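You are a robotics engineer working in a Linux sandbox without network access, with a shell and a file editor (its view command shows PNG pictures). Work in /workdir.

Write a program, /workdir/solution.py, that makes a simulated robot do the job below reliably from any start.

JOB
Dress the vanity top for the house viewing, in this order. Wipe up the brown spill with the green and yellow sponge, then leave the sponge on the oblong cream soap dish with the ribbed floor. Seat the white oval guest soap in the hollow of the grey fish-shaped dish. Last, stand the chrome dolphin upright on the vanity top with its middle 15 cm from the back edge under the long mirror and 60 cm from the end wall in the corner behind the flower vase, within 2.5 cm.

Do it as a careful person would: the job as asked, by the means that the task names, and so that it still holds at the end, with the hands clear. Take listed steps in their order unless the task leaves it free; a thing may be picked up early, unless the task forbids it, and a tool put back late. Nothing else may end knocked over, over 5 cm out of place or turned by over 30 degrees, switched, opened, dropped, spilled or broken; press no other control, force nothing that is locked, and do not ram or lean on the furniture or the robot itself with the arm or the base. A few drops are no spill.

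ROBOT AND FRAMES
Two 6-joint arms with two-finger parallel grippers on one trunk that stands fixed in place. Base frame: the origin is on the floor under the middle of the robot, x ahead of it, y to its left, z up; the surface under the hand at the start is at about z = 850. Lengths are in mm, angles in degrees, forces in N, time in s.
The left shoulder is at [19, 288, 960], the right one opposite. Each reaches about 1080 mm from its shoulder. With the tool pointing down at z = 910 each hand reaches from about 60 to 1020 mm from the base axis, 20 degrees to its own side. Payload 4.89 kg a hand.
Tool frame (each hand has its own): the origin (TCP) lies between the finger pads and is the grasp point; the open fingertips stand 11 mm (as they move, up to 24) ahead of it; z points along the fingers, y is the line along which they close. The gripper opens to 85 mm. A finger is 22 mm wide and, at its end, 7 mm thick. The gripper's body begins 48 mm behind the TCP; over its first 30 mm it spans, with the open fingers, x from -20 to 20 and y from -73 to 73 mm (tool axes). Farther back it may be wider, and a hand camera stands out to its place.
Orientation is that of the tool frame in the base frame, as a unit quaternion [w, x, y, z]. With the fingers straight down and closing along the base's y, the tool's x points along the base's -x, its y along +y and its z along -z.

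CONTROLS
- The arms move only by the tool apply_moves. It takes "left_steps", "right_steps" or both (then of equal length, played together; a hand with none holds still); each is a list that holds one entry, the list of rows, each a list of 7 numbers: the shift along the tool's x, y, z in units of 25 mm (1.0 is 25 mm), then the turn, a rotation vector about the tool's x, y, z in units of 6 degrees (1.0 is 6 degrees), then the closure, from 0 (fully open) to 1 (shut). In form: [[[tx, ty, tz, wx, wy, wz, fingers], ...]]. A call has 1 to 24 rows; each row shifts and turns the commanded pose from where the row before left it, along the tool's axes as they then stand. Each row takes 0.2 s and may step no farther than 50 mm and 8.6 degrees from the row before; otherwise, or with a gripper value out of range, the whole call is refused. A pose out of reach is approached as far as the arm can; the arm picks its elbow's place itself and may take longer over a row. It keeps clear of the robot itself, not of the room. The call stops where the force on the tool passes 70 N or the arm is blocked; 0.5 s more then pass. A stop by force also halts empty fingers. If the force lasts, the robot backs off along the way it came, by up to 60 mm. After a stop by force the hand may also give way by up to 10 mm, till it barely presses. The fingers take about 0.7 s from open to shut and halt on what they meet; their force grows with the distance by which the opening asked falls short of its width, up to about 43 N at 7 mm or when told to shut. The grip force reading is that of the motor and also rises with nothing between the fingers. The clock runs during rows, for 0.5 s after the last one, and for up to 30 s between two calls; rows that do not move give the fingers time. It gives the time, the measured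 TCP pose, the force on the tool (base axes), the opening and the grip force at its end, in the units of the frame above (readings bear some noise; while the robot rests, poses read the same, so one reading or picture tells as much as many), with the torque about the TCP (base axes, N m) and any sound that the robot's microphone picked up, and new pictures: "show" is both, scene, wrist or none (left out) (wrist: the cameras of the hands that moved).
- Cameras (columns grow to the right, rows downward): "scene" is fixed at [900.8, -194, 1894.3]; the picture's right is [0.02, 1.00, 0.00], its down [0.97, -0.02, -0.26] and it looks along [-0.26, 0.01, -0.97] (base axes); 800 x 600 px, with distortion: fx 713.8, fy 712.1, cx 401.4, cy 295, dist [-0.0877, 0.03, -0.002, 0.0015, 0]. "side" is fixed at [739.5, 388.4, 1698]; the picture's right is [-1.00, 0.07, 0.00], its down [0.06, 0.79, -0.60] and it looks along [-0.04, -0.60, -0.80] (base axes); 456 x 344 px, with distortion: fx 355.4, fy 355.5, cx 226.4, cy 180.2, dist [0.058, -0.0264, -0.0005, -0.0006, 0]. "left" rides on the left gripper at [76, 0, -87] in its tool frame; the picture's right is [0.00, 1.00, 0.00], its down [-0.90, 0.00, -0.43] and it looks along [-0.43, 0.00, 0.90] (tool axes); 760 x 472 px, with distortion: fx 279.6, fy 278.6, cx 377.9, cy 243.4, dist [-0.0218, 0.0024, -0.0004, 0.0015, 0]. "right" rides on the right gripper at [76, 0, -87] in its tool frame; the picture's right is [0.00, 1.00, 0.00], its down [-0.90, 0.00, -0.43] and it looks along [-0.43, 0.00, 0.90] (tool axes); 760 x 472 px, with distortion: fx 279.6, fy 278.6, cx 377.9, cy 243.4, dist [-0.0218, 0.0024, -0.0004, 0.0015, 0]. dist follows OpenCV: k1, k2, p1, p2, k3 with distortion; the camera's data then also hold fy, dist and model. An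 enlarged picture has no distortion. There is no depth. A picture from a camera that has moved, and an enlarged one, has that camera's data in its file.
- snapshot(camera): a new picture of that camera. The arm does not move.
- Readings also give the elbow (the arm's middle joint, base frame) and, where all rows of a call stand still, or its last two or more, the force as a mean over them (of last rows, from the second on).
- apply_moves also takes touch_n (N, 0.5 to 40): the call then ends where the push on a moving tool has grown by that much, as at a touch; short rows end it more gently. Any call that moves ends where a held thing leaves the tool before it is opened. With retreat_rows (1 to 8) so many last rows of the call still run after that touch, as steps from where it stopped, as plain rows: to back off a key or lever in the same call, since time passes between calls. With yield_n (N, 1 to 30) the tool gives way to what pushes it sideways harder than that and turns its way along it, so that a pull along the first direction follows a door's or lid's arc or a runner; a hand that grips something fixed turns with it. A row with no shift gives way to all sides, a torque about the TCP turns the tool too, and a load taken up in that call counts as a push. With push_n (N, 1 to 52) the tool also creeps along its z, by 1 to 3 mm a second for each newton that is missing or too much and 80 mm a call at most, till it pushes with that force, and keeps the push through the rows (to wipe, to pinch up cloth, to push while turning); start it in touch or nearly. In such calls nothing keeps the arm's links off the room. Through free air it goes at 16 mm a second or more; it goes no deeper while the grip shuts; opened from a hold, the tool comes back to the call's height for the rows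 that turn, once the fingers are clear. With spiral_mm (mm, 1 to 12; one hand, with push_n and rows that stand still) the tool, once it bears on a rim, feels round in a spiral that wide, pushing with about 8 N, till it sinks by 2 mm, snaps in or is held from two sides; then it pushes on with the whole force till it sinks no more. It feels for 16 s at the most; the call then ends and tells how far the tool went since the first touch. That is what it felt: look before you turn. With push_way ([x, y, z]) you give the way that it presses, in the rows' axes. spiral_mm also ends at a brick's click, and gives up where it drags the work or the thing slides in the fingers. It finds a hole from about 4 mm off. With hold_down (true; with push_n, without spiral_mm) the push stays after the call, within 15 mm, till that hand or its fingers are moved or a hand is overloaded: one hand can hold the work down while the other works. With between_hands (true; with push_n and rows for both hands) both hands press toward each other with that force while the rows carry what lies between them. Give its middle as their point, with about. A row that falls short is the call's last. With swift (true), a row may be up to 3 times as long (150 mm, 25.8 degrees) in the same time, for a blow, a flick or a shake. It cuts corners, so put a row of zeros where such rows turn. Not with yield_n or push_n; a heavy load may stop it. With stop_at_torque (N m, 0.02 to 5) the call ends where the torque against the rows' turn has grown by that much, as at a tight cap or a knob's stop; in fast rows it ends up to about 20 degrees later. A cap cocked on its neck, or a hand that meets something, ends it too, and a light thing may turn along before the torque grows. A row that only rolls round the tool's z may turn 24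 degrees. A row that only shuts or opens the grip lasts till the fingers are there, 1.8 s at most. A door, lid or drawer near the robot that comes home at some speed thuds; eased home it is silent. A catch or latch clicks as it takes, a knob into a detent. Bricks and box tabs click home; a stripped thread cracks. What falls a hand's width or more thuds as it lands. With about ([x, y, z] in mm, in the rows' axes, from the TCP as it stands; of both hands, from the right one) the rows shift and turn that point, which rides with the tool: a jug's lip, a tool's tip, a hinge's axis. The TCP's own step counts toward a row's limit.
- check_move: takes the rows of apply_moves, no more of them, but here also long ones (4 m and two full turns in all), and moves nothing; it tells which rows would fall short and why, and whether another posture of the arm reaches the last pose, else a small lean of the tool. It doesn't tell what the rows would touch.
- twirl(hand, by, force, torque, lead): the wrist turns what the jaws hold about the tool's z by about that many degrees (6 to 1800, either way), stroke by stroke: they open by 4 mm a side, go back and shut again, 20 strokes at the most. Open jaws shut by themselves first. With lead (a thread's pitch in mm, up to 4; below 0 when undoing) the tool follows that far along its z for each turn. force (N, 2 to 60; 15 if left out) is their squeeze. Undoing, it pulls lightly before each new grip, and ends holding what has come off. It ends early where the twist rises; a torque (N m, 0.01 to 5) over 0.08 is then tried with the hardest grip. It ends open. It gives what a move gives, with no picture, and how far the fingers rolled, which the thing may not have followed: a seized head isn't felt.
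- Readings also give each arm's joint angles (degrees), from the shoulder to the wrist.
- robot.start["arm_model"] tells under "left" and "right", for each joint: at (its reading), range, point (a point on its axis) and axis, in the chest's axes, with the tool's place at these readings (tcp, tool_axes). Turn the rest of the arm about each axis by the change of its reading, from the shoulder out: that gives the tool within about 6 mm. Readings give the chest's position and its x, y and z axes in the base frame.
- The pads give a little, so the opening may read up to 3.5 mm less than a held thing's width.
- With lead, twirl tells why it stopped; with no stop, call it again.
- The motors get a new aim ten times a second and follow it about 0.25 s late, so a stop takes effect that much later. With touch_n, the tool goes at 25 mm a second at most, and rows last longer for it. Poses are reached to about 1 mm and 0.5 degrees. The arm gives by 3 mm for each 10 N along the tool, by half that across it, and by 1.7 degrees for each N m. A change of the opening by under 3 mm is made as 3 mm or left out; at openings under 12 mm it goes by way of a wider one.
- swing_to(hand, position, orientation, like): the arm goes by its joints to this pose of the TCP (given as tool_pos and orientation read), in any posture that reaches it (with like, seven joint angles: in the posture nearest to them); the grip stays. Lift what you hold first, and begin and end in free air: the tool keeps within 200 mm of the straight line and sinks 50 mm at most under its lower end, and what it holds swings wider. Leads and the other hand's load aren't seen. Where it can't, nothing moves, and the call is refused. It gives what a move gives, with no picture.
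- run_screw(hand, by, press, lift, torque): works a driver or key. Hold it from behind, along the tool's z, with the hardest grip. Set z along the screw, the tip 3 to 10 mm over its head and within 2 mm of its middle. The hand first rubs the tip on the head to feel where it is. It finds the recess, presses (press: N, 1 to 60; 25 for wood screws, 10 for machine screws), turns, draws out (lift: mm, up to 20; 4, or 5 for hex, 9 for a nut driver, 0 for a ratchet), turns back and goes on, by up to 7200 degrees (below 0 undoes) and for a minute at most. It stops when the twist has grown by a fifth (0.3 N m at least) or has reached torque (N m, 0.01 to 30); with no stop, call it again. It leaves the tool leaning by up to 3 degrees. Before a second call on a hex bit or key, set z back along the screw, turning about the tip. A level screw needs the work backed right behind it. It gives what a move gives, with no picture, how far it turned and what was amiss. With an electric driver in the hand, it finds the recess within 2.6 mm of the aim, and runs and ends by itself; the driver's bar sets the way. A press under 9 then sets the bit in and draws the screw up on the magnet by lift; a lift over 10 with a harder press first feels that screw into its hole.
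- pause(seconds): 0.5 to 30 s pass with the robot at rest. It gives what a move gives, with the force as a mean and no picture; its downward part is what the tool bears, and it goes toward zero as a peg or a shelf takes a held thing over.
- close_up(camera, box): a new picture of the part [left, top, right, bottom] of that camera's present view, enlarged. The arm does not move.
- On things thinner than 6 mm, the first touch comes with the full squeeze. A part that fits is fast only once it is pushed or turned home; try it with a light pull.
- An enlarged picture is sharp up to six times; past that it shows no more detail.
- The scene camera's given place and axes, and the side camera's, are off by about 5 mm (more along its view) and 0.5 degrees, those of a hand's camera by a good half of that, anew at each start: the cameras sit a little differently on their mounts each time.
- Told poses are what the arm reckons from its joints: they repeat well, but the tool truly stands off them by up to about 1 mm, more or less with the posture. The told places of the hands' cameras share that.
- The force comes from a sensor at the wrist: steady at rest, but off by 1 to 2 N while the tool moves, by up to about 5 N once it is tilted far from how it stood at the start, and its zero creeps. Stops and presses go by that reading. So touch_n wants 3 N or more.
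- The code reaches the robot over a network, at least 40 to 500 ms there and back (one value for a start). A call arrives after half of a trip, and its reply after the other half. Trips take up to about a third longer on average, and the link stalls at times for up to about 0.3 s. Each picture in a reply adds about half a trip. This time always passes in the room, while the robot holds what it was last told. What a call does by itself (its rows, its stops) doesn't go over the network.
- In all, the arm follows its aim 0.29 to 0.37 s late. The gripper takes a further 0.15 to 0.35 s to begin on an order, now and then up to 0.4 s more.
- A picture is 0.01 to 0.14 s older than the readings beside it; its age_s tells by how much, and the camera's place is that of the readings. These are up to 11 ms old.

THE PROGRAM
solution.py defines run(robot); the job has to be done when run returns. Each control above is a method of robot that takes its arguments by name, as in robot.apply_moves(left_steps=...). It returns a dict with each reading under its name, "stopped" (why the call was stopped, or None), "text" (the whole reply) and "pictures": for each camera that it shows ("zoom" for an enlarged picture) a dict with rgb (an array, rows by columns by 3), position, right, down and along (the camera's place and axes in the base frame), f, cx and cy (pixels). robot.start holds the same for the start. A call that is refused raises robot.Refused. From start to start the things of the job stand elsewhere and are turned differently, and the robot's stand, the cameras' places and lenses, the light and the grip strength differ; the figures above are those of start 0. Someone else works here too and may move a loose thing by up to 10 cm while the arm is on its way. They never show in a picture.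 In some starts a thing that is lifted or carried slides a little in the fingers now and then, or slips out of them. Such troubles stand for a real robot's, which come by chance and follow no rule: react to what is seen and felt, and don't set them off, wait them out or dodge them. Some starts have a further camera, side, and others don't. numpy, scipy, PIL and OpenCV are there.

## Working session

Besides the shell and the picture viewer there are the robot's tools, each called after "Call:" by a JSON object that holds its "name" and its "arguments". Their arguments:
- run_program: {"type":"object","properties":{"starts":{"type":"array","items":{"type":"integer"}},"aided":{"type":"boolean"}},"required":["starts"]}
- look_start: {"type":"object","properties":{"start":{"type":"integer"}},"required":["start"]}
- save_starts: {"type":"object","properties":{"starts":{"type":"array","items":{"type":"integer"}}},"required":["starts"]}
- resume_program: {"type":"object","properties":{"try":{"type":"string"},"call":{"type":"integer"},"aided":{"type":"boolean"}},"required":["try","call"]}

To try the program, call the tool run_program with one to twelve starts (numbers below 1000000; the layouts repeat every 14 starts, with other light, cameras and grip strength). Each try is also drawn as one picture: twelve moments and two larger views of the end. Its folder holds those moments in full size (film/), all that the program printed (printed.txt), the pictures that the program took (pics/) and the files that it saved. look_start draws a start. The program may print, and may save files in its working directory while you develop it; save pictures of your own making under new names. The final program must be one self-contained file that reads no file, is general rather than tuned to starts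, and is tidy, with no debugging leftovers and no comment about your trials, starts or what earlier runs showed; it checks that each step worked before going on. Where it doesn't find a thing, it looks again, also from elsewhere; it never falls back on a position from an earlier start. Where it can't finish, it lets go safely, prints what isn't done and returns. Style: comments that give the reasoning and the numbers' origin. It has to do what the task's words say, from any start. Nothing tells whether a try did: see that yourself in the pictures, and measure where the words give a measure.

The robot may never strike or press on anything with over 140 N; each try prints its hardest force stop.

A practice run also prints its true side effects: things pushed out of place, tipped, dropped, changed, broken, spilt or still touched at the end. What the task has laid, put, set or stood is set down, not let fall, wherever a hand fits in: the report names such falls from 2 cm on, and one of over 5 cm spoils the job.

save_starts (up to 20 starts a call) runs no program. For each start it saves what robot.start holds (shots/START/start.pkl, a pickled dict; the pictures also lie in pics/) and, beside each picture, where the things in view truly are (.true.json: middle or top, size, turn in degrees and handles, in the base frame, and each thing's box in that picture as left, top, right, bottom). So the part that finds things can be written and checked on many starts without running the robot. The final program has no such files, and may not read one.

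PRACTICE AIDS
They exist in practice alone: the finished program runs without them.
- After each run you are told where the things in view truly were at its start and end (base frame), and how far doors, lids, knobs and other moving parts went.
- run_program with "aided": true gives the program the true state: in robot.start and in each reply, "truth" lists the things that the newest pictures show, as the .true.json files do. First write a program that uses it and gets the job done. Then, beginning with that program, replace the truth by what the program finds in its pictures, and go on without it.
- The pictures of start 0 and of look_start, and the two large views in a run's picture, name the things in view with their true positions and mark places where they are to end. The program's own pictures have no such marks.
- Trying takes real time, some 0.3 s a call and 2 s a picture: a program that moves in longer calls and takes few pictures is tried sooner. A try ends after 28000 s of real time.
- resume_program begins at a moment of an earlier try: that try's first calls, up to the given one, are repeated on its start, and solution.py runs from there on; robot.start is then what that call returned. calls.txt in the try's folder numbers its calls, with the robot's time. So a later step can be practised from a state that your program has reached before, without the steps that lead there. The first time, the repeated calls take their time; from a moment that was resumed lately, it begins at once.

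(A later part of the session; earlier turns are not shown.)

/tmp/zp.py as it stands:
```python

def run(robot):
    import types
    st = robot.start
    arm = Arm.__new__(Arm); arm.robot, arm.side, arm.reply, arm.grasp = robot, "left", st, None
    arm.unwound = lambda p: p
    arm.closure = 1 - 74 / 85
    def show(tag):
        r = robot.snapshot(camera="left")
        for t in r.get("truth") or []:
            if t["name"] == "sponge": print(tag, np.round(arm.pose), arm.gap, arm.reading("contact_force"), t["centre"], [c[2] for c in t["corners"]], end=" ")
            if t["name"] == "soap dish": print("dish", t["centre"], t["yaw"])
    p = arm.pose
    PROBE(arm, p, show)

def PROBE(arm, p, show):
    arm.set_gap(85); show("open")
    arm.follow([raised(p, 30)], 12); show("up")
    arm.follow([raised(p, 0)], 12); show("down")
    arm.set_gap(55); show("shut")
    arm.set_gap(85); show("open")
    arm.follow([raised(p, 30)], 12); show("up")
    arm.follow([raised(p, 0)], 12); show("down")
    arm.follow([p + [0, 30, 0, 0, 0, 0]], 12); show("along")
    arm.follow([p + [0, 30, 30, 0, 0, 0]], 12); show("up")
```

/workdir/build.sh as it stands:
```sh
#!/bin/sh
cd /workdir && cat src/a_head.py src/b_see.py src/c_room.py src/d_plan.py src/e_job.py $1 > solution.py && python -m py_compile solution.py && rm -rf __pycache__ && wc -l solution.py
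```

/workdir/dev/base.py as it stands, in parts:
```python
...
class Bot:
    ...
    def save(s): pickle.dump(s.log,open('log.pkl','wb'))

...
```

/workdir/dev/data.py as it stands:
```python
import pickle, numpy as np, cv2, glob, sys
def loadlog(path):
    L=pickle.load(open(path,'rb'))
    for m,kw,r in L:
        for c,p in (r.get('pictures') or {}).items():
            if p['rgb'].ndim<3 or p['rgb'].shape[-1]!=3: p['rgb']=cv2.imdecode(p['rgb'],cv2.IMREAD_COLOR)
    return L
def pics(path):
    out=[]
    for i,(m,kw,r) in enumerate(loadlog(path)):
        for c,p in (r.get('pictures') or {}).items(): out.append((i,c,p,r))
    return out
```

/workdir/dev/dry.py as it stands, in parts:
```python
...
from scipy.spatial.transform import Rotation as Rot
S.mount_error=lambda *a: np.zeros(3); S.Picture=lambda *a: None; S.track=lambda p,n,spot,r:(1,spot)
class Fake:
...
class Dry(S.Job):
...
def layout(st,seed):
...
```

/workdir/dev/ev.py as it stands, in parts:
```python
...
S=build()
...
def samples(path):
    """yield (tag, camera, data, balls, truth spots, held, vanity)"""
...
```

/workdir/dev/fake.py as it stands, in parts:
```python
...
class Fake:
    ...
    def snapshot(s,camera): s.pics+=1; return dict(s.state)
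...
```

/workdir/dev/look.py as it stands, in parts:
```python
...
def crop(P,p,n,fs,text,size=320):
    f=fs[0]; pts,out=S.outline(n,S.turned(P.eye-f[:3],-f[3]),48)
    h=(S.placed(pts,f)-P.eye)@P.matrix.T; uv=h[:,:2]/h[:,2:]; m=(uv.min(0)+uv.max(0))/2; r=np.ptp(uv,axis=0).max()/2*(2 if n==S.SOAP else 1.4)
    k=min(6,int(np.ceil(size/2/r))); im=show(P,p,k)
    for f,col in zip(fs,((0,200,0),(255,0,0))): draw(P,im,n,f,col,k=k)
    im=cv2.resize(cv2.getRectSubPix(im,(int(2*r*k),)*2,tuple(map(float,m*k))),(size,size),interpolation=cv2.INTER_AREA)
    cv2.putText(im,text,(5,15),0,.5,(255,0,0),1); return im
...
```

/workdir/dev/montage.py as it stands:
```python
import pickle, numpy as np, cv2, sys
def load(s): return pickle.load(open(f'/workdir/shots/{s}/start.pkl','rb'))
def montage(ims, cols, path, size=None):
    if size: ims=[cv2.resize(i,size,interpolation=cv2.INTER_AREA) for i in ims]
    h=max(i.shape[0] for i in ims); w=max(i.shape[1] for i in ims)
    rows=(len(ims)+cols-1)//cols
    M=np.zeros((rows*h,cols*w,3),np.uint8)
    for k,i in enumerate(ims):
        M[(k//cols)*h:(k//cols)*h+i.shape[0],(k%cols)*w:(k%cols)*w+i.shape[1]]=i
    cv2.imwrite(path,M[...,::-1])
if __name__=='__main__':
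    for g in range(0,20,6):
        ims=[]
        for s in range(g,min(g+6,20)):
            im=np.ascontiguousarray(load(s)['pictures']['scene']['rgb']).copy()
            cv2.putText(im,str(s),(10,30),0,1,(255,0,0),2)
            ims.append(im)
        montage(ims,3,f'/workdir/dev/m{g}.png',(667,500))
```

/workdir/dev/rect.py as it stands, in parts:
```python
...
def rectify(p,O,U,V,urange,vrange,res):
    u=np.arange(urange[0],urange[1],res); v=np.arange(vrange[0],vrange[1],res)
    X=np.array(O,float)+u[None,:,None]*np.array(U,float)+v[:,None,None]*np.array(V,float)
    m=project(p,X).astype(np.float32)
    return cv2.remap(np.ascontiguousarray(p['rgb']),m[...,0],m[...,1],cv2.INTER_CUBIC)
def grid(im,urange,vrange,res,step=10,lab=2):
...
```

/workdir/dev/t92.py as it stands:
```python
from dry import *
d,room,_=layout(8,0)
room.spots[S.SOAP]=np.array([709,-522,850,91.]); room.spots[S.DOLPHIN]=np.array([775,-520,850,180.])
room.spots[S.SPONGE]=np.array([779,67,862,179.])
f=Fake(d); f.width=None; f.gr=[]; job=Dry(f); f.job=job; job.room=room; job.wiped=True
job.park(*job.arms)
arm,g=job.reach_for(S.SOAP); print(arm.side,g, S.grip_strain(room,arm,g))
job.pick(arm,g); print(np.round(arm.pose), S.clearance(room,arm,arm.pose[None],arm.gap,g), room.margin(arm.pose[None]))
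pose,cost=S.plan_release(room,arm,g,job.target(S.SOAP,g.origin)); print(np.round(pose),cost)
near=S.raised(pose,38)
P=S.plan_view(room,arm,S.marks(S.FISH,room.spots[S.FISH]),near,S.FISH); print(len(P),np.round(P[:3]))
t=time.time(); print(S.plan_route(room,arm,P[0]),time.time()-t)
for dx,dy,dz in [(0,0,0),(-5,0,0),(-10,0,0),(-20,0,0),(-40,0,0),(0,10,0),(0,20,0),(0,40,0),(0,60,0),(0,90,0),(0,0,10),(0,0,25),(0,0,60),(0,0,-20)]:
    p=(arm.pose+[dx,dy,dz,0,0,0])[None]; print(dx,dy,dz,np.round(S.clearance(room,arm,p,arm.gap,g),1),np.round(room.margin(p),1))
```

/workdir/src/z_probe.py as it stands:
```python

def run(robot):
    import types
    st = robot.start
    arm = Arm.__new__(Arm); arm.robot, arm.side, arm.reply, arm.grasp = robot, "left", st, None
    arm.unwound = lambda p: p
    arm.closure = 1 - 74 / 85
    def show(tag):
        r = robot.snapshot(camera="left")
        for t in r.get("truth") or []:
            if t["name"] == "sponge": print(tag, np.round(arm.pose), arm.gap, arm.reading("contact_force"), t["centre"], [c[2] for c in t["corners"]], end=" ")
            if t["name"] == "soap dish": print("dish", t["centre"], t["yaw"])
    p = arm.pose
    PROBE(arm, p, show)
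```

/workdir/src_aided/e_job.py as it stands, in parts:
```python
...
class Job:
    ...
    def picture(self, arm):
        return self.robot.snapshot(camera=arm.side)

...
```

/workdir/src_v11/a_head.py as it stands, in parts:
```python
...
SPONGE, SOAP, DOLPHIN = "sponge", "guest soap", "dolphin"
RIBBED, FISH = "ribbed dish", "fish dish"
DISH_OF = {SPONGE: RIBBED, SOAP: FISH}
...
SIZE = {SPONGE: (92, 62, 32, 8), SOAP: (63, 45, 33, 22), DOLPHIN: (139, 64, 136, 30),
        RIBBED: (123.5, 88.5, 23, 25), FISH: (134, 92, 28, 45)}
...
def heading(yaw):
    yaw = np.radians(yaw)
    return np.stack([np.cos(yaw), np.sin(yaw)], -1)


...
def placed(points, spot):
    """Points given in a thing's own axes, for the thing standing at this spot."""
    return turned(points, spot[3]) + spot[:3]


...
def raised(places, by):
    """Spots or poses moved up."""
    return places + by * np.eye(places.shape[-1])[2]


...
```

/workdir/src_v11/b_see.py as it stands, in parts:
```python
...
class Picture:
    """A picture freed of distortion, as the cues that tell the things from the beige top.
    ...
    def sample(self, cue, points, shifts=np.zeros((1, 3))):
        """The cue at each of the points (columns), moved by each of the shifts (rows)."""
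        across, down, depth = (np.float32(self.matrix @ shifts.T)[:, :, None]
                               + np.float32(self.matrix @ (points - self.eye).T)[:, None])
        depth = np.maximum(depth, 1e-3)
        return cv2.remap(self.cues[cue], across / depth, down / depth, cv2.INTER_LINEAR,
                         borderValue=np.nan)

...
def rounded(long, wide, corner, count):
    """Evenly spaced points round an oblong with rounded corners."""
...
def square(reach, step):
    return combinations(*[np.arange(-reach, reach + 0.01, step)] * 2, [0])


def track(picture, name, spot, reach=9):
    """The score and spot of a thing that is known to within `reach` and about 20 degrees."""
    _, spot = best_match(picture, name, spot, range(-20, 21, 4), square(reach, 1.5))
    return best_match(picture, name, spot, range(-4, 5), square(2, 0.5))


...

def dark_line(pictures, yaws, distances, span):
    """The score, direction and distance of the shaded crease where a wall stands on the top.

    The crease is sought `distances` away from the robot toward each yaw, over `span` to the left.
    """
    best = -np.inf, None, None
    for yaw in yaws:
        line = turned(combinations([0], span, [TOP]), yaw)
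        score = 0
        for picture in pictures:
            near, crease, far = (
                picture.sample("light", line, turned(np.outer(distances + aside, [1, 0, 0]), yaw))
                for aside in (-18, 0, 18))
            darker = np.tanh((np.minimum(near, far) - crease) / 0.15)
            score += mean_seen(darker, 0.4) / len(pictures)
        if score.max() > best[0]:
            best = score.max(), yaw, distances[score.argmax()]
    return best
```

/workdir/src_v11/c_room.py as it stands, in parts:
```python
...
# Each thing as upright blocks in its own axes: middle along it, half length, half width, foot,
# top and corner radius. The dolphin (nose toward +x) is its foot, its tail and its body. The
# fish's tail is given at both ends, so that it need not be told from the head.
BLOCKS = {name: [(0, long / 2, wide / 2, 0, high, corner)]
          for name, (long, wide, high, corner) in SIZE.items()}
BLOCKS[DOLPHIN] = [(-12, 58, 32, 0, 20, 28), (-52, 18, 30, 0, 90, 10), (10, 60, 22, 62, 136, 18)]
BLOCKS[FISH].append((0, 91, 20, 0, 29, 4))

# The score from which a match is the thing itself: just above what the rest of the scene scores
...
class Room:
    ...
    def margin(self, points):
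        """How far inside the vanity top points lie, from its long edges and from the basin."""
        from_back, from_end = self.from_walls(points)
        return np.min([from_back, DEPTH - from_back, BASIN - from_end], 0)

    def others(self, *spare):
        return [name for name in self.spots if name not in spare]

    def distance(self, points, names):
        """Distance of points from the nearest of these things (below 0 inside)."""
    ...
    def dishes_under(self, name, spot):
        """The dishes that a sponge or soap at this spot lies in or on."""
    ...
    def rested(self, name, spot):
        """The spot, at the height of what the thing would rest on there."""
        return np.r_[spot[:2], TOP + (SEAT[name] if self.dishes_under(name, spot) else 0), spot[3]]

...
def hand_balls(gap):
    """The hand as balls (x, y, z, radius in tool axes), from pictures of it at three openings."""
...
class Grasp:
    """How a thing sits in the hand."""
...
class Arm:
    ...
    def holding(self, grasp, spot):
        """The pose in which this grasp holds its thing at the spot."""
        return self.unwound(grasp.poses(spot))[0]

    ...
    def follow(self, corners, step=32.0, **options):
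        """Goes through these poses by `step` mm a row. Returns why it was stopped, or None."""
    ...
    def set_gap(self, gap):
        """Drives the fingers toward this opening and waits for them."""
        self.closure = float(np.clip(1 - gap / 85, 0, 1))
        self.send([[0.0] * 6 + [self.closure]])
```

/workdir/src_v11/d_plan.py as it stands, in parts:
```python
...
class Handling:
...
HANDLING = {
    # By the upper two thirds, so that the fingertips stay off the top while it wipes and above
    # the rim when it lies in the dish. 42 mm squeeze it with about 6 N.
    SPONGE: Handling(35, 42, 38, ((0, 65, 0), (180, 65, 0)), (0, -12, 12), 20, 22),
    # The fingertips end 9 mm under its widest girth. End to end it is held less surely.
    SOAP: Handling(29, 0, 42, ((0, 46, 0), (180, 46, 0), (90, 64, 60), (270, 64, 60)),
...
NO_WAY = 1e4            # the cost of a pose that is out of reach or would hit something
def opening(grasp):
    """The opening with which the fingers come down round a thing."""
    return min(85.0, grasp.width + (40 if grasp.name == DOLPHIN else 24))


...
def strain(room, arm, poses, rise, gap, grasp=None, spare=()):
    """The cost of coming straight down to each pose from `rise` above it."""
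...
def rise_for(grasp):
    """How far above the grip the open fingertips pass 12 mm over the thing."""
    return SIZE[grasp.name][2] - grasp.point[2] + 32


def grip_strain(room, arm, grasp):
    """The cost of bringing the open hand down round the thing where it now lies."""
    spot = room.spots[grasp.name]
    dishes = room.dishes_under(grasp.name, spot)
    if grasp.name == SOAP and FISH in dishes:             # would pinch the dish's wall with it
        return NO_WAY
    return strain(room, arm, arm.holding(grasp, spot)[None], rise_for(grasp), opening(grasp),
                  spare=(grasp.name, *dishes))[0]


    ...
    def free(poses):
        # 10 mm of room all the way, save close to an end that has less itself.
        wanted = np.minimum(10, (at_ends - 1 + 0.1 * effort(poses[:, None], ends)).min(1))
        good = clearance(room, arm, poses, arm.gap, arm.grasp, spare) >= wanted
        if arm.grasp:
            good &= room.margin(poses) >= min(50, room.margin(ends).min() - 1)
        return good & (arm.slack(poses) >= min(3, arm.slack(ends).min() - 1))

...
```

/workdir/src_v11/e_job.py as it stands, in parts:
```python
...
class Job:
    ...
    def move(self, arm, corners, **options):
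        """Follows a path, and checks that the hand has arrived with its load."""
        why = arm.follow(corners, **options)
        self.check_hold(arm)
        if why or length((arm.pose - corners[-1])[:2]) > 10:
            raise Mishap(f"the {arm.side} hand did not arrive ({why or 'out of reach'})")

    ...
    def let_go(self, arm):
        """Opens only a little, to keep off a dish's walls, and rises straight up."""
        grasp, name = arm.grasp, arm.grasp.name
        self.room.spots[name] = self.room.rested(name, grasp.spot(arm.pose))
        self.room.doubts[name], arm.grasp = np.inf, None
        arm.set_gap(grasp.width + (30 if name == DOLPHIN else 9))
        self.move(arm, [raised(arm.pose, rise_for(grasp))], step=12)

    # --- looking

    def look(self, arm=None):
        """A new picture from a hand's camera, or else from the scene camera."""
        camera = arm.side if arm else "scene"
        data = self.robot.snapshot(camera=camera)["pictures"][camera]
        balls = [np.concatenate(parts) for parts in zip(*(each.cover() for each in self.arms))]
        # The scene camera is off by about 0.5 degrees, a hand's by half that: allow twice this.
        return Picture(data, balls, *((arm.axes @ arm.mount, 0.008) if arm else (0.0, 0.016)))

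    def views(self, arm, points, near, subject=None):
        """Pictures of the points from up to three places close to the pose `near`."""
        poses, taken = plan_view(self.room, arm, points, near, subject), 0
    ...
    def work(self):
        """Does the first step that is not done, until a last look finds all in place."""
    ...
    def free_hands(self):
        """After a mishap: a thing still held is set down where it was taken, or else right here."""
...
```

```bash
cd /workdir/dev && python3 -c "
from PIL import Image
a=Image.open('../runs/017_start105/pics/052_left.png').crop((290,340,470,472)).resize((900,660),Image.LANCZOS)
b=Image.open('../runs/017_start92/pics/059_right.png').crop((300,200,460,440)).resize((440,660),Image.LANCZOS)
W=Image.new('RGB',(1340,660)); W.paste(a,(0,0)); W.paste(b,(900,0)); W.save('/tmp/dol.png')"; cat rect.py | head -40; cat notes.py | head -30
```

```text
from base import *
from montage import *
def rectify(p,O,U,V,urange,vrange,res):
    u=np.arange(urange[0],urange[1],res); v=np.arange(vrange[0],vrange[1],res)
    X=np.array(O,float)+u[None,:,None]*np.array(U,float)+v[:,None,None]*np.array(V,float)
    m=project(p,X).astype(np.float32)
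    return cv2.remap(np.ascontiguousarray(p['rgb']),m[...,0],m[...,1],cv2.INTER_CUBIC)
def grid(im,urange,vrange,res,step=10,lab=2):
    im=im.copy(); ov=im.copy()
    for a in range(int(np.ceil(urange[0]/step))*step,int(urange[1]),step):
        x=int(round((a-urange[0])/res)); cv2.line(ov,(x,0),(x,im.shape[0]),(255,0,0) if a==0 else (0,0,255),1)
        if a%(lab*step)==0: cv2.putText(im,str(a),(x-8,12),0,.4,(255,255,0)); cv2.putText(ov,str(a),(x-8,12),0,.4,(255,255,0))
    for a in range(int(np.ceil(vrange[0]/step))*step,int(vrange[1]),step):
        y=int(round((a-vrange[0])/res)); cv2.line(ov,(0,y),(im.shape[1],y),(255,0,0) if a==0 else (0,0,255),1)
        if a%(lab*step)==0: cv2.putText(im,str(a),(0,y+4),0,.4,(255,255,0)); cv2.putText(ov,str(a),(0,y+4),0,.4,(255,255,0))
    return cv2.addWeighted(im,.75,ov,.25,0)
def dirv(d): return np.array([np.cos(np.radians(d)),np.sin(np.radians(d)),0])
import pickle, numpy as np, glob, re, sys
from scipy.spatial.transform import Rotation as R
for b in sys.argv[1:]:
  for f in sorted(glob.glob(f'/workdir/runs/{b}_start*/log.pkl')):
    L=pickle.load(open(f,'rb'))
    for i,e in enumerate(L):
        if len(e)!=3: continue
        n,kw,r=e
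        if n=='apply_moves':
            for l in r['text'].splitlines():
                if not re.match(r'(clock|left_|right_|chest|truth|pictures|stopped in row|(left|right) joints allow)',l):
                    h='right' if 'right_steps' in kw else 'left'
                    a=R.from_matrix(R.from_quat(np.roll(r[h+'_orientation'],-1)).as_matrix()@np.diag([-1,1,-1])).as_euler('ZXY',degrees=True)*[1,1,-1]
                    print(f.split('/')[3],i,l[:60] if 'leant' in l else l[l.find('row'):][:130],'|',len(kw[h+'_steps'][0]),r[h+'_tool_pos'],np.round(a),r[h+'_joint angles'],r[h+'_elbow'])
```

View /tmp/dol.png

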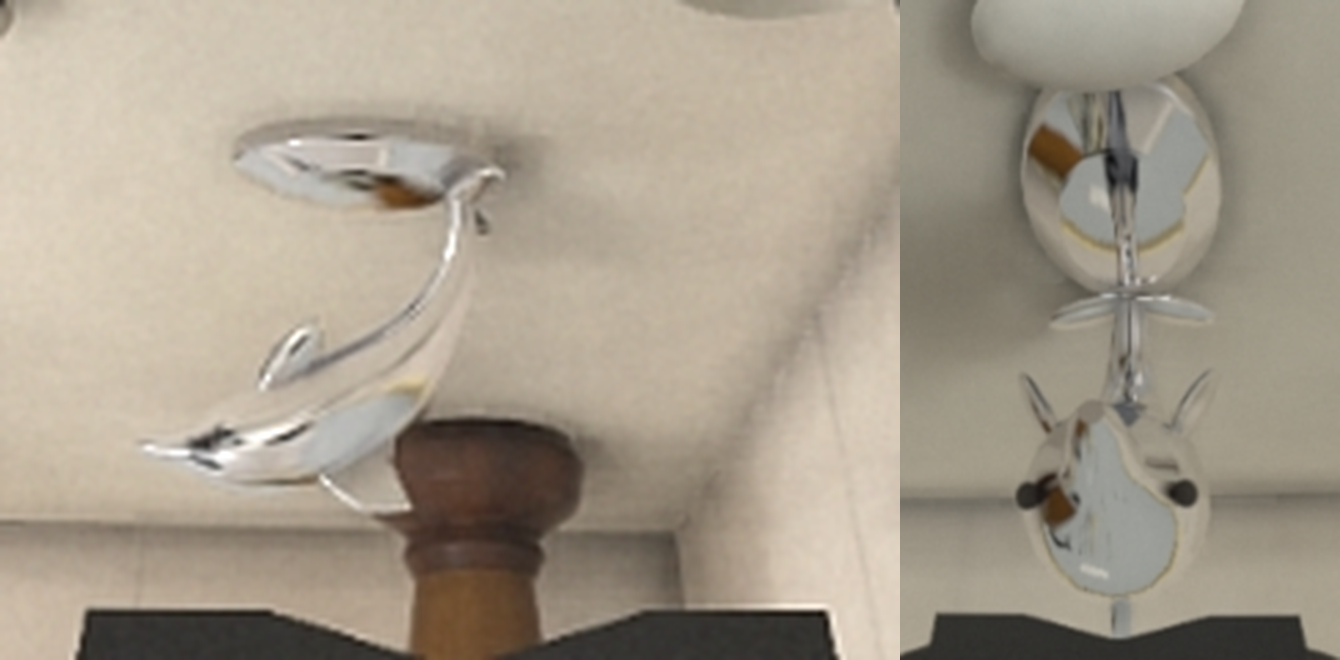

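```bash
cd /workdir/dev && cat > r105.py <<'E'
from rect import *
import json
from PIL import Image
ims=[]
for run,pic,O in (('017_start105','052_left',(823,-502,850)),):
    p=json.load(open(f'../runs/{run}/pics/{pic}.json')); p['rgb']=np.array(Image.open(f'../runs/{run}/pics/{pic}.png').convert('RGB'))
    ims.append(grid(rectify(p,O,(-1,0,0),(0,0,-1),(-90,90),(-150,10),0.25),(-90,90),(-150,10),0.25))
p=json.load(open('../runs/017_start92/pics/059_right.json')); p['rgb']=np.array(Image.open('../runs/017_start92/pics/059_right.png').convert('RGB'))
print(p['position'])
ims.append(grid(rectify(p,(775-5,-520,850),(0,1,0),(0,0,-1),(-50,50),(-150,10),0.25),(-50,50),(-150,10),0.25))
Image.fromarray(np.hstack(ims)).save('/tmp/dol.png')
E
python3 r105.py
```

```text
[592.1, -507.3, 1012.3]
```

View /tmp/dol.png

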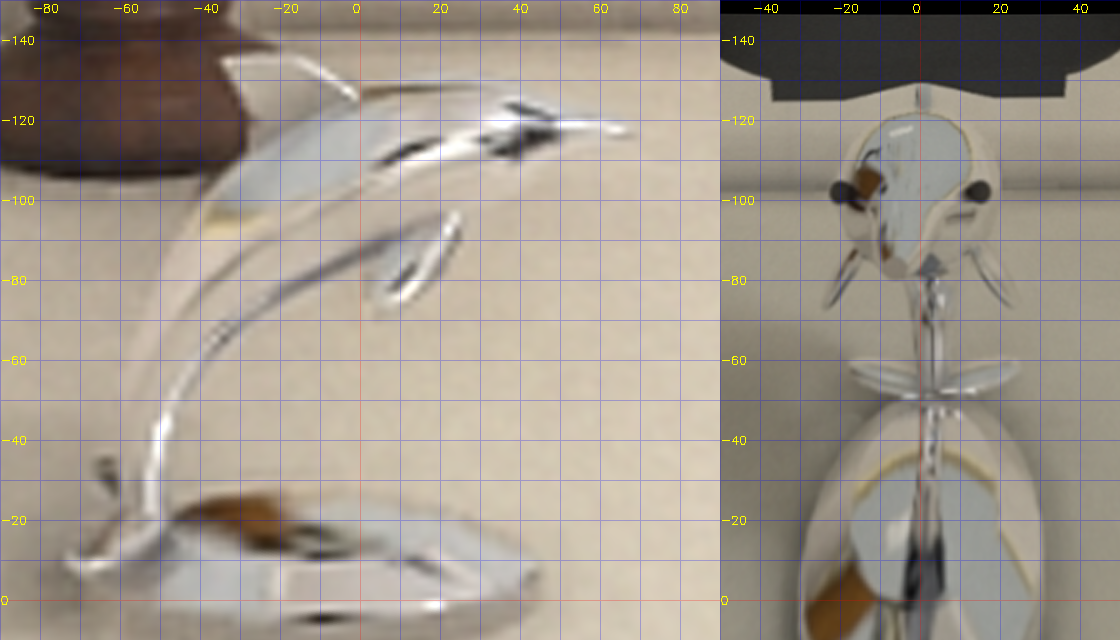

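```bash
cd /workdir/dev && cat > snag.py <<'E'
from ev import *
import json
from PIL import Image
for run in ('021_start105','022_start105'):
    for f in sorted(glob.glob(f'../runs/{run}/pics/*_left.png')):
        p=json.load(open(f[:-3]+'json')); p['rgb']=np.array(Image.open(f).convert('RGB'))
        P=S.Picture(p); spot=np.array([962.,3,862,94])
        out=[]
        for up in (0,10,20,30):
            sc,now=S.track(P,S.SPONGE,S.raised(spot,up),15); out.append('%.2f %s'%(sc,np.round(now-S.raised(spot,up))[[0,1,3]]))
        print(f[8:],np.round(p['position']),*out)
E
python3 snag.py; cd /workdir; cat > /tmp/p1.py <<'E'
def PROBE(arm, p, show):
    arm.closure = 0.5
    arm.follow([raised(p, -18)], 12); show("lower")
    arm.set_gap(74); show("open")
    arm.follow([raised(p, 12)], 12); show("up")
E
cat src/z_probe.py /tmp/p1.py > /tmp/zp.py && ./build.sh /tmp/zp.py
```

```text
021_start105/pics/048_left.png [932. 111. 986.] 0.31 [  6. -13.   1.] 0.30 [5. 4. 0.] 0.28 [ 12.  -2. -21.] 0.34 [ 7. 14.  4.]
022_start105/pics/048_left.png [932. 111. 956.] 0.34 [ 4. -2.  6.] 0.42 [ 6. 10.  8.] 0.33 [-2. 14.  9.] 0.19 [-12.  16.   8.]
022_start105/pics/050_left.png [932. 111. 986.] 0.30 [ 10. -14.  -2.] 0.32 [10.  0.  0.] 0.29 [8. 9. 0.] 0.28 [ 14.   4. -22.]
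022_start105/pics/052_left.png [932. 111. 957.] 0.35 [4. 4. 0.] 0.32 [12.  4.  1.] 0.31 [-1. 16.  0.] 0.18 [-13.  16.   1.]
022_start105/pics/055_left.png [932. 111. 958.] 0.45 [-3.  4. -2.] 0.37 [-2. 12. -2.] 0.19 [-16.  17.  -1.] 0.11 [-1. 15. -6.]
022_start105/pics/057_left.png [931. 111. 957.] 0.40 [-6.  3.  0.] 0.56 [-4. 12.  0.] 0.30 [-14.  17.   2.] 0.10 [ 1. 16.  3.]
022_start105/pics/059_left.png [931. 111. 986.] 0.47 [-6.  4.  0.] 0.67 [-5. 10.  0.] 0.41 [-12.  16.   0.] 0.17 [-2. 15.  4.]
022_start105/pics/061_left.png [931. 111. 956.] 0.40 [-6.  4.  0.] 0.56 [-4. 12.  0.] 0.30 [-14.  17.   1.] 0.10 [-4. 17. -6.]
022_start105/pics/064_left.png [932. 141. 955.] 0.36 [-6.  2. -1.] 0.46 [-4. 16.  0.] 0.20 [-14.  17.   1.] 0.06 [-17.   0.  10.]
022_start105/pics/066_left.png [931. 141. 987.] 0.44 [-6.  3.  0.] 0.59 [-6. 12.  0.] 0.32 [-12.  17.   0.] 0.15 [-17.  10.   0.]
1284 solution.py
```

Call:
{"name": "resume_program", "arguments": {"try": "017_start105", "call": 32, "aided": true}}

```text
start 105: the program ran to its end; ended at 83 s after 6 calls; force stops 0; side effects: none; picture: runs/023_start105/film.png
truly, at the start (base frame, mm): sponge middle [830.0, 63.0, 866.0]; soap dish middle [966.0, 7.0, 862.0], turned 94.0 degrees; guest soap middle [673.0, -363.0, 867.0], turned -15.0 degrees; spa dish top [985.0, -277.0, 854.0], turned 40.0 degrees; chrome dolphin middle [823.0, -502.0, 918.0], turned -180.0 degrees; vanity top top [830.0, -250.0, 850.0], turned -180.0 degrees
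truly, at the end (base frame, mm): sponge middle [967.0, 7.0, 880.0]; soap dish middle [966.0, 7.0, 862.0], turned 94.0 degrees; guest soap middle [673.0, -363.0, 867.0], turned -15.0 degrees; spa dish top [985.0, -277.0, 854.0], turned 40.0 degrees; chrome dolphin middle [823.0, -502.0, 918.0], turned -180.0 degrees; vanity top top [830.0, -250.0, 850.0], turned -180.0 degrees; fish soap dish middle [993.0, -270.0, 865.0], turned 40.0 degrees; vanity top drawer middle [793.0, -90.0, 638.0], slid to 0.0 (shut 0.0, open 293.0); side basin cold tap middle [1010.0, 365.0, 919.0], turned to 0.0 degrees (shut 0.0, open 90.0)
truly, parts that move: vanity top drawer slides from 0 (shut) to 293 (open) mm: 0 at the start, 0 to 0 on the way, 0 at the end; side basin cold tap turns from 0 (shut) to 90 (open) degrees: 0 at the start, 0 to 0 on the way, 0 at the end
lower [955.  12. 912. -86.  16.  20.] 42.8 [-0.3, 0.6, 0.5] [963.0, 2.0, 887.0] [892.0, 884.0, 886.0, 891.0] dish [966.0, 7.0, 862.0] 94.0
open [955.  11. 911. -86.  16.  20.] 74.8 [-0.1, 0.4, 0.0] [967.0, 7.0, 880.0] [891.0, 872.0, 871.0, 889.0] dish [966.0, 7.0, 862.0] 94.0
up [954.  12. 941. -86.  16.  20.] 74.8 [-0.3, 0.3, -0.7] [967.0, 7.0, 880.0] [891.0, 872.0, 871.0, 889.0] dish [966.0, 7.0, 862.0] 94.0
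```

```bash
cd /workdir && ./build.sh
```

```text
1264 solution.py
```

```bash
cd /workdir/dev && cat > snag.py <<'E'
from ev import *
import json
from PIL import Image
def area(P,spot):
    green=P.sample('green',S.placed(S.square(90,2)+(0,0,32),spot))
    return 4*(green>np.nanmedian(green)+0.2).sum()/(92*62)
for run in ('021_start105','022_start105','023_start105'):
    for f in sorted(glob.glob(f'../runs/{run}/pics/*_left.png')):
        p=json.load(open(f[:-3]+'json')); p['rgb']=np.array(Image.open(f).convert('RGB'))
        A=np.array([p['right'],p['down'],p['along']]); C=np.array([[0,1,0],[-0.9,0,-0.43],[-0.43,0,0.9]]); C=C/np.linalg.norm(C,axis=1)[:,None]
        R=A.T@C; tcp=p['position']-R@[76,0,-87]; b=S.hand_balls(75)
        if tcp[2]<925: continue
        spot=np.array([962.,3,862,94])
        print(f[8:],np.round(tcp),'%.2f %.2f'%(area(S.Picture(p),spot),area(S.Picture(p,(tcp+b[:,:3]@R.T,b[:,3]+5)),spot)))
for path in sorted(glob.glob('../runs/01[1-5]*/log.pkl')):
    out=[]
    for tag,c,p,balls,T,held,v in samples(path):
        if c in('left','right') and not held:
            tcp=np.array(p['_rd'][c+'_tool_pos']); sp=T[S.SPONGE]
            if np.linalg.norm(tcp[:2]-sp[:2])<25 and 50<tcp[2]-sp[2]<75:
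                out.append('%.2f%s'%(area(S.Picture(p,(balls[0],balls[1]+4)),S.raised(sp,0)),'*' if sp[2]>856 else ''))
    print(path[8:20],*out)
E
python3 snag.py
```

```text
021_start105/pics/048_left.png [954.  11. 932.] 1.92 1.75
022_start105/pics/050_left.png [954.  11. 932.] 2.18 1.82
022_start105/pics/059_left.png [953.  11. 932.] 1.24 1.24
022_start105/pics/066_left.png [953.  41. 933.] 1.24 1.23
023_start105/pics/050_left.png [953.  11. 940.] 1.21 1.21
011_start58/ 1.03 0.89*
011_start59/ 1.09 0.36
011_start60/ 1.07 1.22*
011_start61/ 1.03 1.12* 1.11*
011_start62/ 1.04 1.01
011_start63/ 0.98
011_start64/ 1.13 1.01*
011_start65/ 1.05 0.92*
012_start58/ 1.03 0.84*
012_start60/ 1.07
012_start63/ 0.99 0.90*
012_start66/ 1.07 0.96
012_start67/ 0.99 0.99
012_start68/ 1.03
012_start69/ 1.06 0.92* 0.92*
012_start70/ 1.05 0.90*
014_start71/ 1.09
014_start72/ 1.05
014_start73/ 1.06
014_start74/ 0.89
014_start78/ 1.09
015_start71/ 1.09
015_start74/ 0.87
015_start77/ 1.03
```

```bash
cd /workdir && python3 - <<'E'
def sub(path, old, new):
    s=open(path).read(); assert s.count(old)==1,(path,old,s.count(old)); open(path,'w').write(s.replace(old,new))
sub('src/c_room.py','''# top and corner radius. The dolphin (nose toward +x) is its foot, its tail and its body. The
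# fish's tail is given at both ends, so that it need not be told from the head.
''','''# top and corner radius. The dolphin (nose toward +x) is its foot, tail, body and head. The
# fish's tail is given at both ends, so that it need not be told from the head.
''')
sub('src/c_room.py','''BLOCKS[DOLPHIN] = [(-12, 58, 32, 0, 20, 28), (-52, 18, 30, 0, 90, 10), (10, 60, 22, 62, 136, 18)]
''','''BLOCKS[DOLPHIN] = [(-12, 58, 32, 0, 20, 28), (-52, 18, 30, 0, 90, 10),
                   (-11, 39, 24, 62, 136, 10), (40, 30, 19, 96, 133, 16)]
''')
sub('src/b_see.py','''def dark_line(''','''def pad_size(picture, spot):
    """How large the sponge's green pad looks, as a share of the area that it has at this spot."""
    long, wide, high, _ = SIZE[SPONGE]
    green = picture.sample("green", placed(square(90, 1) + (0, 0, high), spot))
    return (green > np.nanmedian(picture.cues["green"]) + 0.2).sum() / (long * wide)


def dark_line(''')
sub('src/d_plan.py','''    """The cost of bringing the open hand down round the thing where it now lies."""
    spot = room.spots[grasp.name]
    dishes = room.dishes_under(grasp.name, spot)
    if grasp.name == SOAP and FISH in dishes:             # would pinch the dish's wall with it
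        return NO_WAY
    return strain(room, arm, arm.holding(grasp, spot)[None], rise_for(grasp), opening(grasp),
                  spare=(grasp.name, *dishes))[0]
''','''    """The cost of bringing the open hand down round the thing where it now lies, and lifting it."""
    name, spot = grasp.name, room.spots[grasp.name]
    pose, dishes = arm.holding(grasp, spot)[None], room.dishes_under(name, spot)
    if name == SOAP and FISH in dishes:                   # would pinch the dish's wall with it
        return NO_WAY
    cost = strain(room, arm, pose, rise_for(grasp), opening(grasp), spare=(name, *dishes))
    if name != DOLPHIN:                       # may lie under the dolphin, with no room overhead
        cost += strain(room, arm, raised(pose, HANDLING[name].hover), 0, grasp.width, grasp,
                       (name, *DISH_OF.values()))
    return cost[0]
''')
sub('src/e_job.py','''        """Opens only a little, to keep off a dish's walls, and rises straight up."""
        grasp, name = arm.grasp, arm.grasp.name
        self.room.spots[name] = self.room.rested(name, grasp.spot(arm.pose))
        self.room.doubts[name], arm.grasp = np.inf, None
        arm.set_gap(grasp.width + (30 if name == DOLPHIN else 9))
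        self.move(arm, [raised(arm.pose, rise_for(grasp))], step=12)
''','''        """Opens only a little, to keep off a dish's walls, and rises straight up."""
        grasp, name, pose, held = arm.grasp, arm.grasp.name, arm.pose, arm.loaded
        spot = self.room.spots[name] = self.room.rested(name, grasp.spot(pose))
        self.room.doubts[name], arm.grasp = np.inf, None

        def open_and_rise():
            arm.set_gap(grasp.width + (30 if name == DOLPHIN else 9))
            self.move(arm, [raised(pose, rise_for(grasp))], step=12)

        open_and_rise()
        # Foam can catch on a fingertip and rise with it. Nearer to the camera, its pad then looks
        # 1.8 times its size rather than 1.25 at most. Set down and pinched anew, it comes free.
        for gap in (54, 48, 42) if name == SPONGE and held else ():
            if pad_size(self.look(arm), spot) < 1.45:
                break
            arm.follow([pose], step=10, touch_n=5)
            arm.set_gap(gap)
            open_and_rise()
''')
E
cd dev && sed -i 's/^S.mount_error=lambda \*a: np.zeros(3);/S.pad_size=lambda *a: 1; S.mount_error=lambda *a: np.zeros(3);/' dry.py && python3 t92.py
```

```text
right Grasp(name='guest soap', yaw=270, pitch=40, point=array([1.65309436e-15, 8.99902654e+00, 2.57246222e+01]), width=64, origin=array([ 709., -522.,  850.,   91.])) 0.3605369850206565
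[ 700. -522.  918.    1.    0.   40.] [13.15083926] [70.00234406]
[ 830. -264.  880.    0.    0.   40.] 0.0
289 [[ 830. -264.  924.    0.    0.   40.]
 [ 870. -264.  918.    0.    0.   40.]
 [ 790. -384.  924.    0.   -0.   40.]]
[[ 700.00234406 -522.15705467  917.7246222     1.            0.
    40.        ]
 [ 705.00165876 -393.07852733  923.7246222   -29.5           0.
    40.        ]
 [ 705.00165876 -393.07852733  923.7246222   -29.5           0.
    40.        ]
 [ 830.00097346 -264.          923.7246222     0.            0.
    40.        ]
 [ 830.00097346 -264.          923.7246222     0.            0.
    40.        ]] 0.2562382221221924
0 0 0 [13.2] [70.]
-5 0 0 [18.1] [65.]
-10 0 0 [20.] [60.]
-20 0 0 [20.9] [50.]
-40 0 0 [29.4] [30.]
0 10 0 [13.2] [70.]
0 20 0 [13.4] [70.]
0 40 0 [8.7] [70.]
0 60 0 [8.2] [70.]
0 90 0 [21.3] [70.]
0 0 10 [10.] [70.]
0 0 25 [-5.] [70.]
0 0 60 [-29.] [70.]
0 0 -20 [5.5] [70.]
```

```bash
cd /workdir/dev && cat > dry2.py <<'E'
"""Soap moved by up to 100 mm into a tight spot; sponge already done."""
from dry import *
def tight(st,seed):
    d,room,_=layout(st,0); T=dict(room.spots); rng=np.random.default_rng(seed*100+st); n=S.SOAP
    room.spots[S.SPONGE]=S.raised(T[S.RIBBED],12)
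    for _ in range(400):
        sp=T[n]+np.r_[rng.uniform(30,105)*S.heading(rng.uniform(0,360)),0,rng.uniform(-30,30)]
        ring=S.placed(np.c_[S.rounded(*S.SIZE[n][:2],S.SIZE[n][3],24),np.full(24,12)],sp)
        gap=room.distance(ring,room.others(n)).min(); m=room.margin(ring).min()
        if gap>-7 and m>0 and (gap<rng.choice([3,25]) or (m<15 and rng.random()<.2)) and not room.dishes_under(n,sp):
            room.spots[n]=sp; near=min(room.others(n),key=lambda o:room.distance(ring,[o]).min())
            return d,room,f'{np.round(sp).astype(int).tolist()} gap {gap:.0f} to {near} margin {m:.0f}'
def one2(st,seed):
    r=tight(st,seed)
    if r is None: return None
    d,room,what=r; f=Fake(d); f.width=None; f.gr=[]; job=Dry(f); f.job=job; job.room=room; job.wiped=True; t=time.time(); log=[]
    for a in range(3):
        try: job.free_hands(); job.work(); break
        except S.Mishap as m: log.append(str(m))
    else: log.append('FAILED')
    return f'{st}/{seed} {what}: {f.gr} high {list(f.high.values())} rows {f.rows} {time.time()-t:.0f}s {log}',log,f
if __name__=='__main__':
    a,b=map(int,sys.argv[1].split('-')); n=0
    for seed in range(a,b+1):
        for st in (map(int,sys.argv[2].split(',')) if len(sys.argv)>2 else range(14)):
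            r=one2(st,seed)
            if r is None: continue
            text,log,f=r; n+=1
            if log or any(g[0]=='N' for g in f.gr) or max(f.high.values(),default=0)>50 or len(sys.argv)>2: print(text,flush=True)
    print('ran',n)
E
export OMP_NUM_THREADS=1 OPENBLAS_NUM_THREADS=1; (timeout 560 python3 dry2.py 1-15 > /tmp/d1.txt 2>&1 &  timeout 560 python3 dry2.py 16-30 > /tmp/d2.txt 2>&1; wait); cat /tmp/d1.txt /tmp/d2.txt
```

```text
3/3 [638, -420, 850, -108] gap 24 to dolphin margin 83: ['r0/20', 'r180/10'] high [52, 20] rows 195 3s []
3/6 [686, -422, 850, -82] gap 25 to dolphin margin 133: ['r0/20', 'r180/10'] high [52, 20] rows 186 3s []
3/9 [646, -438, 850, -69] gap 6 to dolphin margin 90: ['r0/20', 'r180/10'] high [52, 20] rows 184 3s []
0/16 [839, -173, 850, 98] gap -4 to fish dish margin 167: ['Nr[-32. -32.]/30', 'r270/0', 'r180/10'] high [48, 20] rows 235 6s []
10/16 [760, -431, 850, -85] gap 1 to dolphin margin 157: ['r180/20', 'r180/10'] high [102, 20] rows 199 7s []
13/16 [796, -372, 850, -181] gap -4 to fish dish margin 153: ['Nr[ 22. -39.]/0', 'r180/-10', 'r180/10'] high [48, 20] rows 259 6s []
3/18 [714, -437, 850, -88] gap 24 to dolphin margin 161: ['r0/20', 'r180/10'] high [52, 20] rows 190 4s []
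13/18 [868, -344, 850, -169] gap -4 to fish dish margin 81: ['Nr[-12. -43.]/0', 'r90/0', 'r180/10'] high [48, 20] rows 235 9s []
3/19 [694, -450, 850, -101] gap 0 to dolphin margin 140: ['r0/20', 'r180/10'] high [52, 20] rows 196 3s []
3/20 [667, -451, 850, -58] gap -4 to dolphin margin 110: ['Nr[-32.  32.]/-30', 'r0/20', 'r180/10'] high [52, 20] rows 229 6s []
11/21 [837, -214, 850, 55] gap -3 to fish dish margin 115: ['Nr[-22.  39.]/0', 'r270/20', 'r180/10'] high [48, 20] rows 239 6s []
12/22 [879, -449, 850, -46] gap 13 to dolphin margin 122: ['r180/10', 'r180/10'] high [67, 20] rows 195 3s []
3/23 [657, -426, 850, -88] gap 18 to dolphin margin 104: ['r0/20', 'r180/10'] high [52, 20] rows 190 3s []
13/23 [800, -374, 850, -173] gap -4 to fish dish margin 149: ['Nr[ 22. -39.]/0', 'r180/-10', 'r180/10'] high [48, 20] rows 261 6s []
12/24 [812, -432, 850, -54] gap -7 to dolphin margin 190: ['Nr[ 39. -22.]/40', 'r180/10', 'r180/10'] high [67, 20] rows 259 7s []
3/25 [669, -444, 850, -86] gap 1 to dolphin margin 116: ['r0/20', 'r180/10'] high [52, 20] rows 190 4s []
3/26 [667, -450, 850, -77] gap -5 to dolphin margin 112: ['Nr[-32.  32.]/-30', 'r0/20', 'r180/10'] high [52, 20] rows 234 6s []
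```

```bash
cd /workdir && python3 - <<'E'
import pickle, json
d=pickle.load(open('shots/7/start.pkl','rb'))
m=json.loads(json.dumps({k:d[k] for k in ('arm_model','chest position')},default=lambda a:a.tolist()))
open('/tmp/zp.py','w').write('''
EXTRA = %r
def run(robot):
    global mount_error, pad_size
    mount_error = lambda *a: np.zeros(3)
    size = pad_size
    def pad_size(*a):
        r = size(*a); print("pad %%.2f" %% r); return r
    class R:
        def __getattr__(s, n): return getattr(robot, n)
    r = R(); pic = robot.snapshot(camera="left")["pictures"]["left"]
    r.start = {**robot.start, **EXTRA, "pictures": {"left": pic, "right": pic}}
    job = Job(r); arm = job.left; arm.closure = 1 - 42 / 85
    job.room.spots[RIBBED] = np.array([966, 7, 850, 94.]); job.room.doubts[RIBBED] = 4
    lean = np.radians(20)
    arm.grasp = Grasp(SPONGE, 180, 20, np.r_[0, 0, 35] - np.r_[14 * np.sin(lean) * heading(180), 14 * (1 - np.cos(lean))], 65)
    print(np.round(arm.pose), np.round(arm.grasp.spot(arm.pose)))
    job.let_go(arm)
    job.move(arm, [arm.pose + [-60, 0, 80, 0, 0, 0]])
''' % m)
E
./build.sh /tmp/zp.py; cd dev; export OMP_NUM_THREADS=1 OPENBLAS_NUM_THREADS=1; nohup python3 dry2.py 31-90 > /tmp/d3.txt 2>&1 &
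```

```text
1306 solution.py
```

Call:
{"name": "resume_program", "arguments": {"try": "017_start105", "call": 33}}

```text
start 105: the program ran to its end; ended at 86 s after 5 calls; force stops 0; side effects: none; picture: runs/024_start105/film.png
truly, at the start (base frame, mm): sponge middle [830.0, 63.0, 866.0]; soap dish middle [966.0, 7.0, 862.0], turned 94.0 degrees; guest soap middle [673.0, -363.0, 867.0], turned -15.0 degrees; spa dish top [985.0, -277.0, 854.0], turned 40.0 degrees; chrome dolphin middle [823.0, -502.0, 918.0], turned -180.0 degrees; vanity top top [830.0, -250.0, 850.0], turned -180.0 degrees
truly, at the end (base frame, mm): sponge middle [959.0, 6.0, 880.0]; soap dish middle [958.0, 7.0, 862.0], turned 93.0 degrees; guest soap middle [673.0, -363.0, 867.0], turned -15.0 degrees; spa dish top [985.0, -277.0, 854.0], turned 40.0 degrees; chrome dolphin middle [823.0, -502.0, 918.0], turned -180.0 degrees; vanity top top [830.0, -250.0, 850.0], turned -180.0 degrees; fish soap dish middle [993.0, -270.0, 865.0], turned 40.0 degrees; side basin cold tap middle [1010.0, 365.0, 919.0], turned to 0.0 degrees (shut 0.0, open 90.0); vanity top drawer middle [793.0, -90.0, 638.0], slid to 0.0 (shut 0.0, open 293.0)
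truly, parts that move: vanity top drawer slides from 0 (shut) to 293 (open) mm: 0 at the start, 0 to 0 on the way, 0 at the end; side basin cold tap turns from 0 (shut) to 90 (open) degrees: 0 at the start, 0 to 0 on the way, 0 at the end
[954.  12. 902. -86.  16.  20.] [ 964.    8.  869. -266.]
pad 1.27
```

```bash
cd /workdir && ./build.sh
```

```text
1287 solution.py
```

```bash
cd /workdir && sed -i 's/^    job.let_go(arm)/    arm.reply = {**arm.reply, "left_finger_force": 5.0}\n    job.let_go(arm)/' /tmp/zp.py && ./build.sh /tmp/zp.py
```

```text
1307 solution.py
```

Call:
{"name": "resume_program", "arguments": {"try": "017_start105", "call": 34}}

```text
start 105: the program ran to its end; ended at 93 s after 10 calls; force stops 0; side effects: none; picture: runs/025_start105/film.png
truly, at the start (base frame, mm): sponge middle [830.0, 63.0, 866.0]; soap dish middle [966.0, 7.0, 862.0], turned 94.0 degrees; guest soap middle [673.0, -363.0, 867.0], turned -15.0 degrees; spa dish top [985.0, -277.0, 854.0], turned 40.0 degrees; chrome dolphin middle [823.0, -502.0, 918.0], turned -180.0 degrees; vanity top top [830.0, -250.0, 850.0], turned -180.0 degrees
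truly, at the end (base frame, mm): sponge middle [961.0, 6.0, 880.0]; soap dish middle [960.0, 7.0, 862.0], turned 92.0 degrees; guest soap middle [673.0, -363.0, 867.0], turned -15.0 degrees; spa dish top [985.0, -277.0, 854.0], turned 40.0 degrees; chrome dolphin middle [823.0, -502.0, 918.0], turned -180.0 degrees; vanity top top [830.0, -250.0, 850.0], turned -180.0 degrees; fish soap dish middle [993.0, -270.0, 865.0], turned 40.0 degrees; side basin cold tap middle [1010.0, 365.0, 919.0], turned to 0.0 degrees (shut 0.0, open 90.0); vanity top drawer middle [793.0, -90.0, 638.0], slid to 0.0 (shut 0.0, open 293.0)
truly, parts that move: vanity top drawer slides from 0 (shut) to 293 (open) mm: 0 at the start, 0 to 0 on the way, 0 at the end; side basin cold tap turns from 0 (shut) to 90 (open) degrees: 0 at the start, 0 to 0 on the way, 0 at the end
[954.  12. 902. -86.  16.  20.] [ 964.    8.  869. -266.]
pad 1.75
pad 1.24
```

```bash
cd /workdir && ./build.sh; cat /tmp/d3.txt
```

```text
1287 solution.py
3/31 [659, -433, 850, -105] gap 11 to dolphin margin 104: ['r0/20', 'r180/10'] high [52, 20] rows 193 4s []
3/32 [658, -421, 850, -100] gap 23 to dolphin margin 104: ['r0/20', 'r180/10'] high [52, 20] rows 192 3s []
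3/33 [656, -435, 850, -95] gap 8 to dolphin margin 103: ['r0/20', 'r180/10'] high [52, 20] rows 192 4s []
11/33 [850, -134, 850, 29] gap -5 to fish dish margin 100: ['Nr[ 0. 45.]/20', 'r90/20', 'r180/10'] high [48, 20] rows 243 6s []
```

Call:
{"name": "run_program", "arguments": {"starts": [92,105]}}

```text
start 92: the program ran to its end; ended at 154 s after 76 calls; force stops 0; side effects: none; picture: runs/026_start92/film.png
truly, at the start (base frame, mm): sponge middle [890.0, -87.0, 866.0]; soap dish middle [778.0, 67.0, 862.0], turned 179.0 degrees; guest soap middle [682.0, -422.0, 867.0], turned 101.0 degrees; spa dish top [839.0, -264.0, 854.0], turned -90.0 degrees; chrome dolphin middle [773.0, -520.0, 918.0], turned -180.0 degrees; vanity top top [830.0, -200.0, 850.0], turned -180.0 degrees; fish soap dish middle [839.0, -275.0, 865.0], turned -90.0 degrees
truly, at the end (base frame, mm): sponge middle [779.0, 67.0, 880.0]; soap dish middle [778.0, 67.0, 862.0], turned 179.0 degrees; guest soap middle [842.0, -264.0, 871.0], turned 90.0 degrees; spa dish top [841.0, -264.0, 854.0], turned -91.0 degrees; chrome dolphin middle [930.0, -451.0, 918.0], turned 178.0 degrees; vanity top top [830.0, -200.0, 850.0], turned -180.0 degrees
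truly, parts that move: window basin hot tap turns from 0 (shut) to 90 (open) degrees: 0 at the start, 0 to 0 on the way, 0 at the end; left power point switch turns from -10 (shut) to 10 (open) degrees: -10 at the start, -10 to -10 on the way, -10 at the end; vanity top drawer slides from 0 (shut) to 293 (open) mm: 0 at the start, 0 to 0 on the way, 0 at the end; side basin cold tap turns from 0 (shut) to 90 (open) degrees: 0 at the start, 0 to 0 on the way, 0 at the end
The spill is wiped up, and sponge, soap and dolphin are in their places.

start 105: the program ran to its end; ended at 167 s after 74 calls; force stops 0; side effects: none; picture: runs/026_start105/film.png
truly, at the start (base frame, mm): sponge middle [830.0, 63.0, 866.0]; soap dish middle [966.0, 7.0, 862.0], turned 94.0 degrees; guest soap middle [673.0, -363.0, 867.0], turned -15.0 degrees; spa dish top [985.0, -277.0, 854.0], turned 40.0 degrees; chrome dolphin middle [823.0, -502.0, 918.0], turned -180.0 degrees; vanity top top [830.0, -250.0, 850.0], turned -180.0 degrees
truly, at the end (base frame, mm): sponge middle [958.0, 5.0, 880.0]; soap dish middle [958.0, 7.0, 862.0], turned 92.0 degrees; guest soap middle [987.0, -274.0, 871.0], turned 39.0 degrees; spa dish top [984.0, -276.0, 854.0], turned 40.0 degrees; chrome dolphin middle [928.0, -499.0, 918.0], turned 178.0 degrees; vanity top top [830.0, -250.0, 850.0], turned -180.0 degrees
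truly, parts that move: window basin hot tap turns from 0 (shut) to 90 (open) degrees: 0 at the start, 0 to 0 on the way, 0 at the end; left power point switch turns from -10 (shut) to 10 (open) degrees: -10 at the start, -10 to -10 on the way, -10 at the end; side basin cold tap turns from 0 (shut) to 90 (open) degrees: 0 at the start, 0 to 0 on the way, 0 at the end; vanity top drawer slides from 0 (shut) to 293 (open) mm: 0 at the start, 0 to 0 on the way, 0 at the end
The spill is wiped up, and sponge, soap and dolphin are in their places.
```

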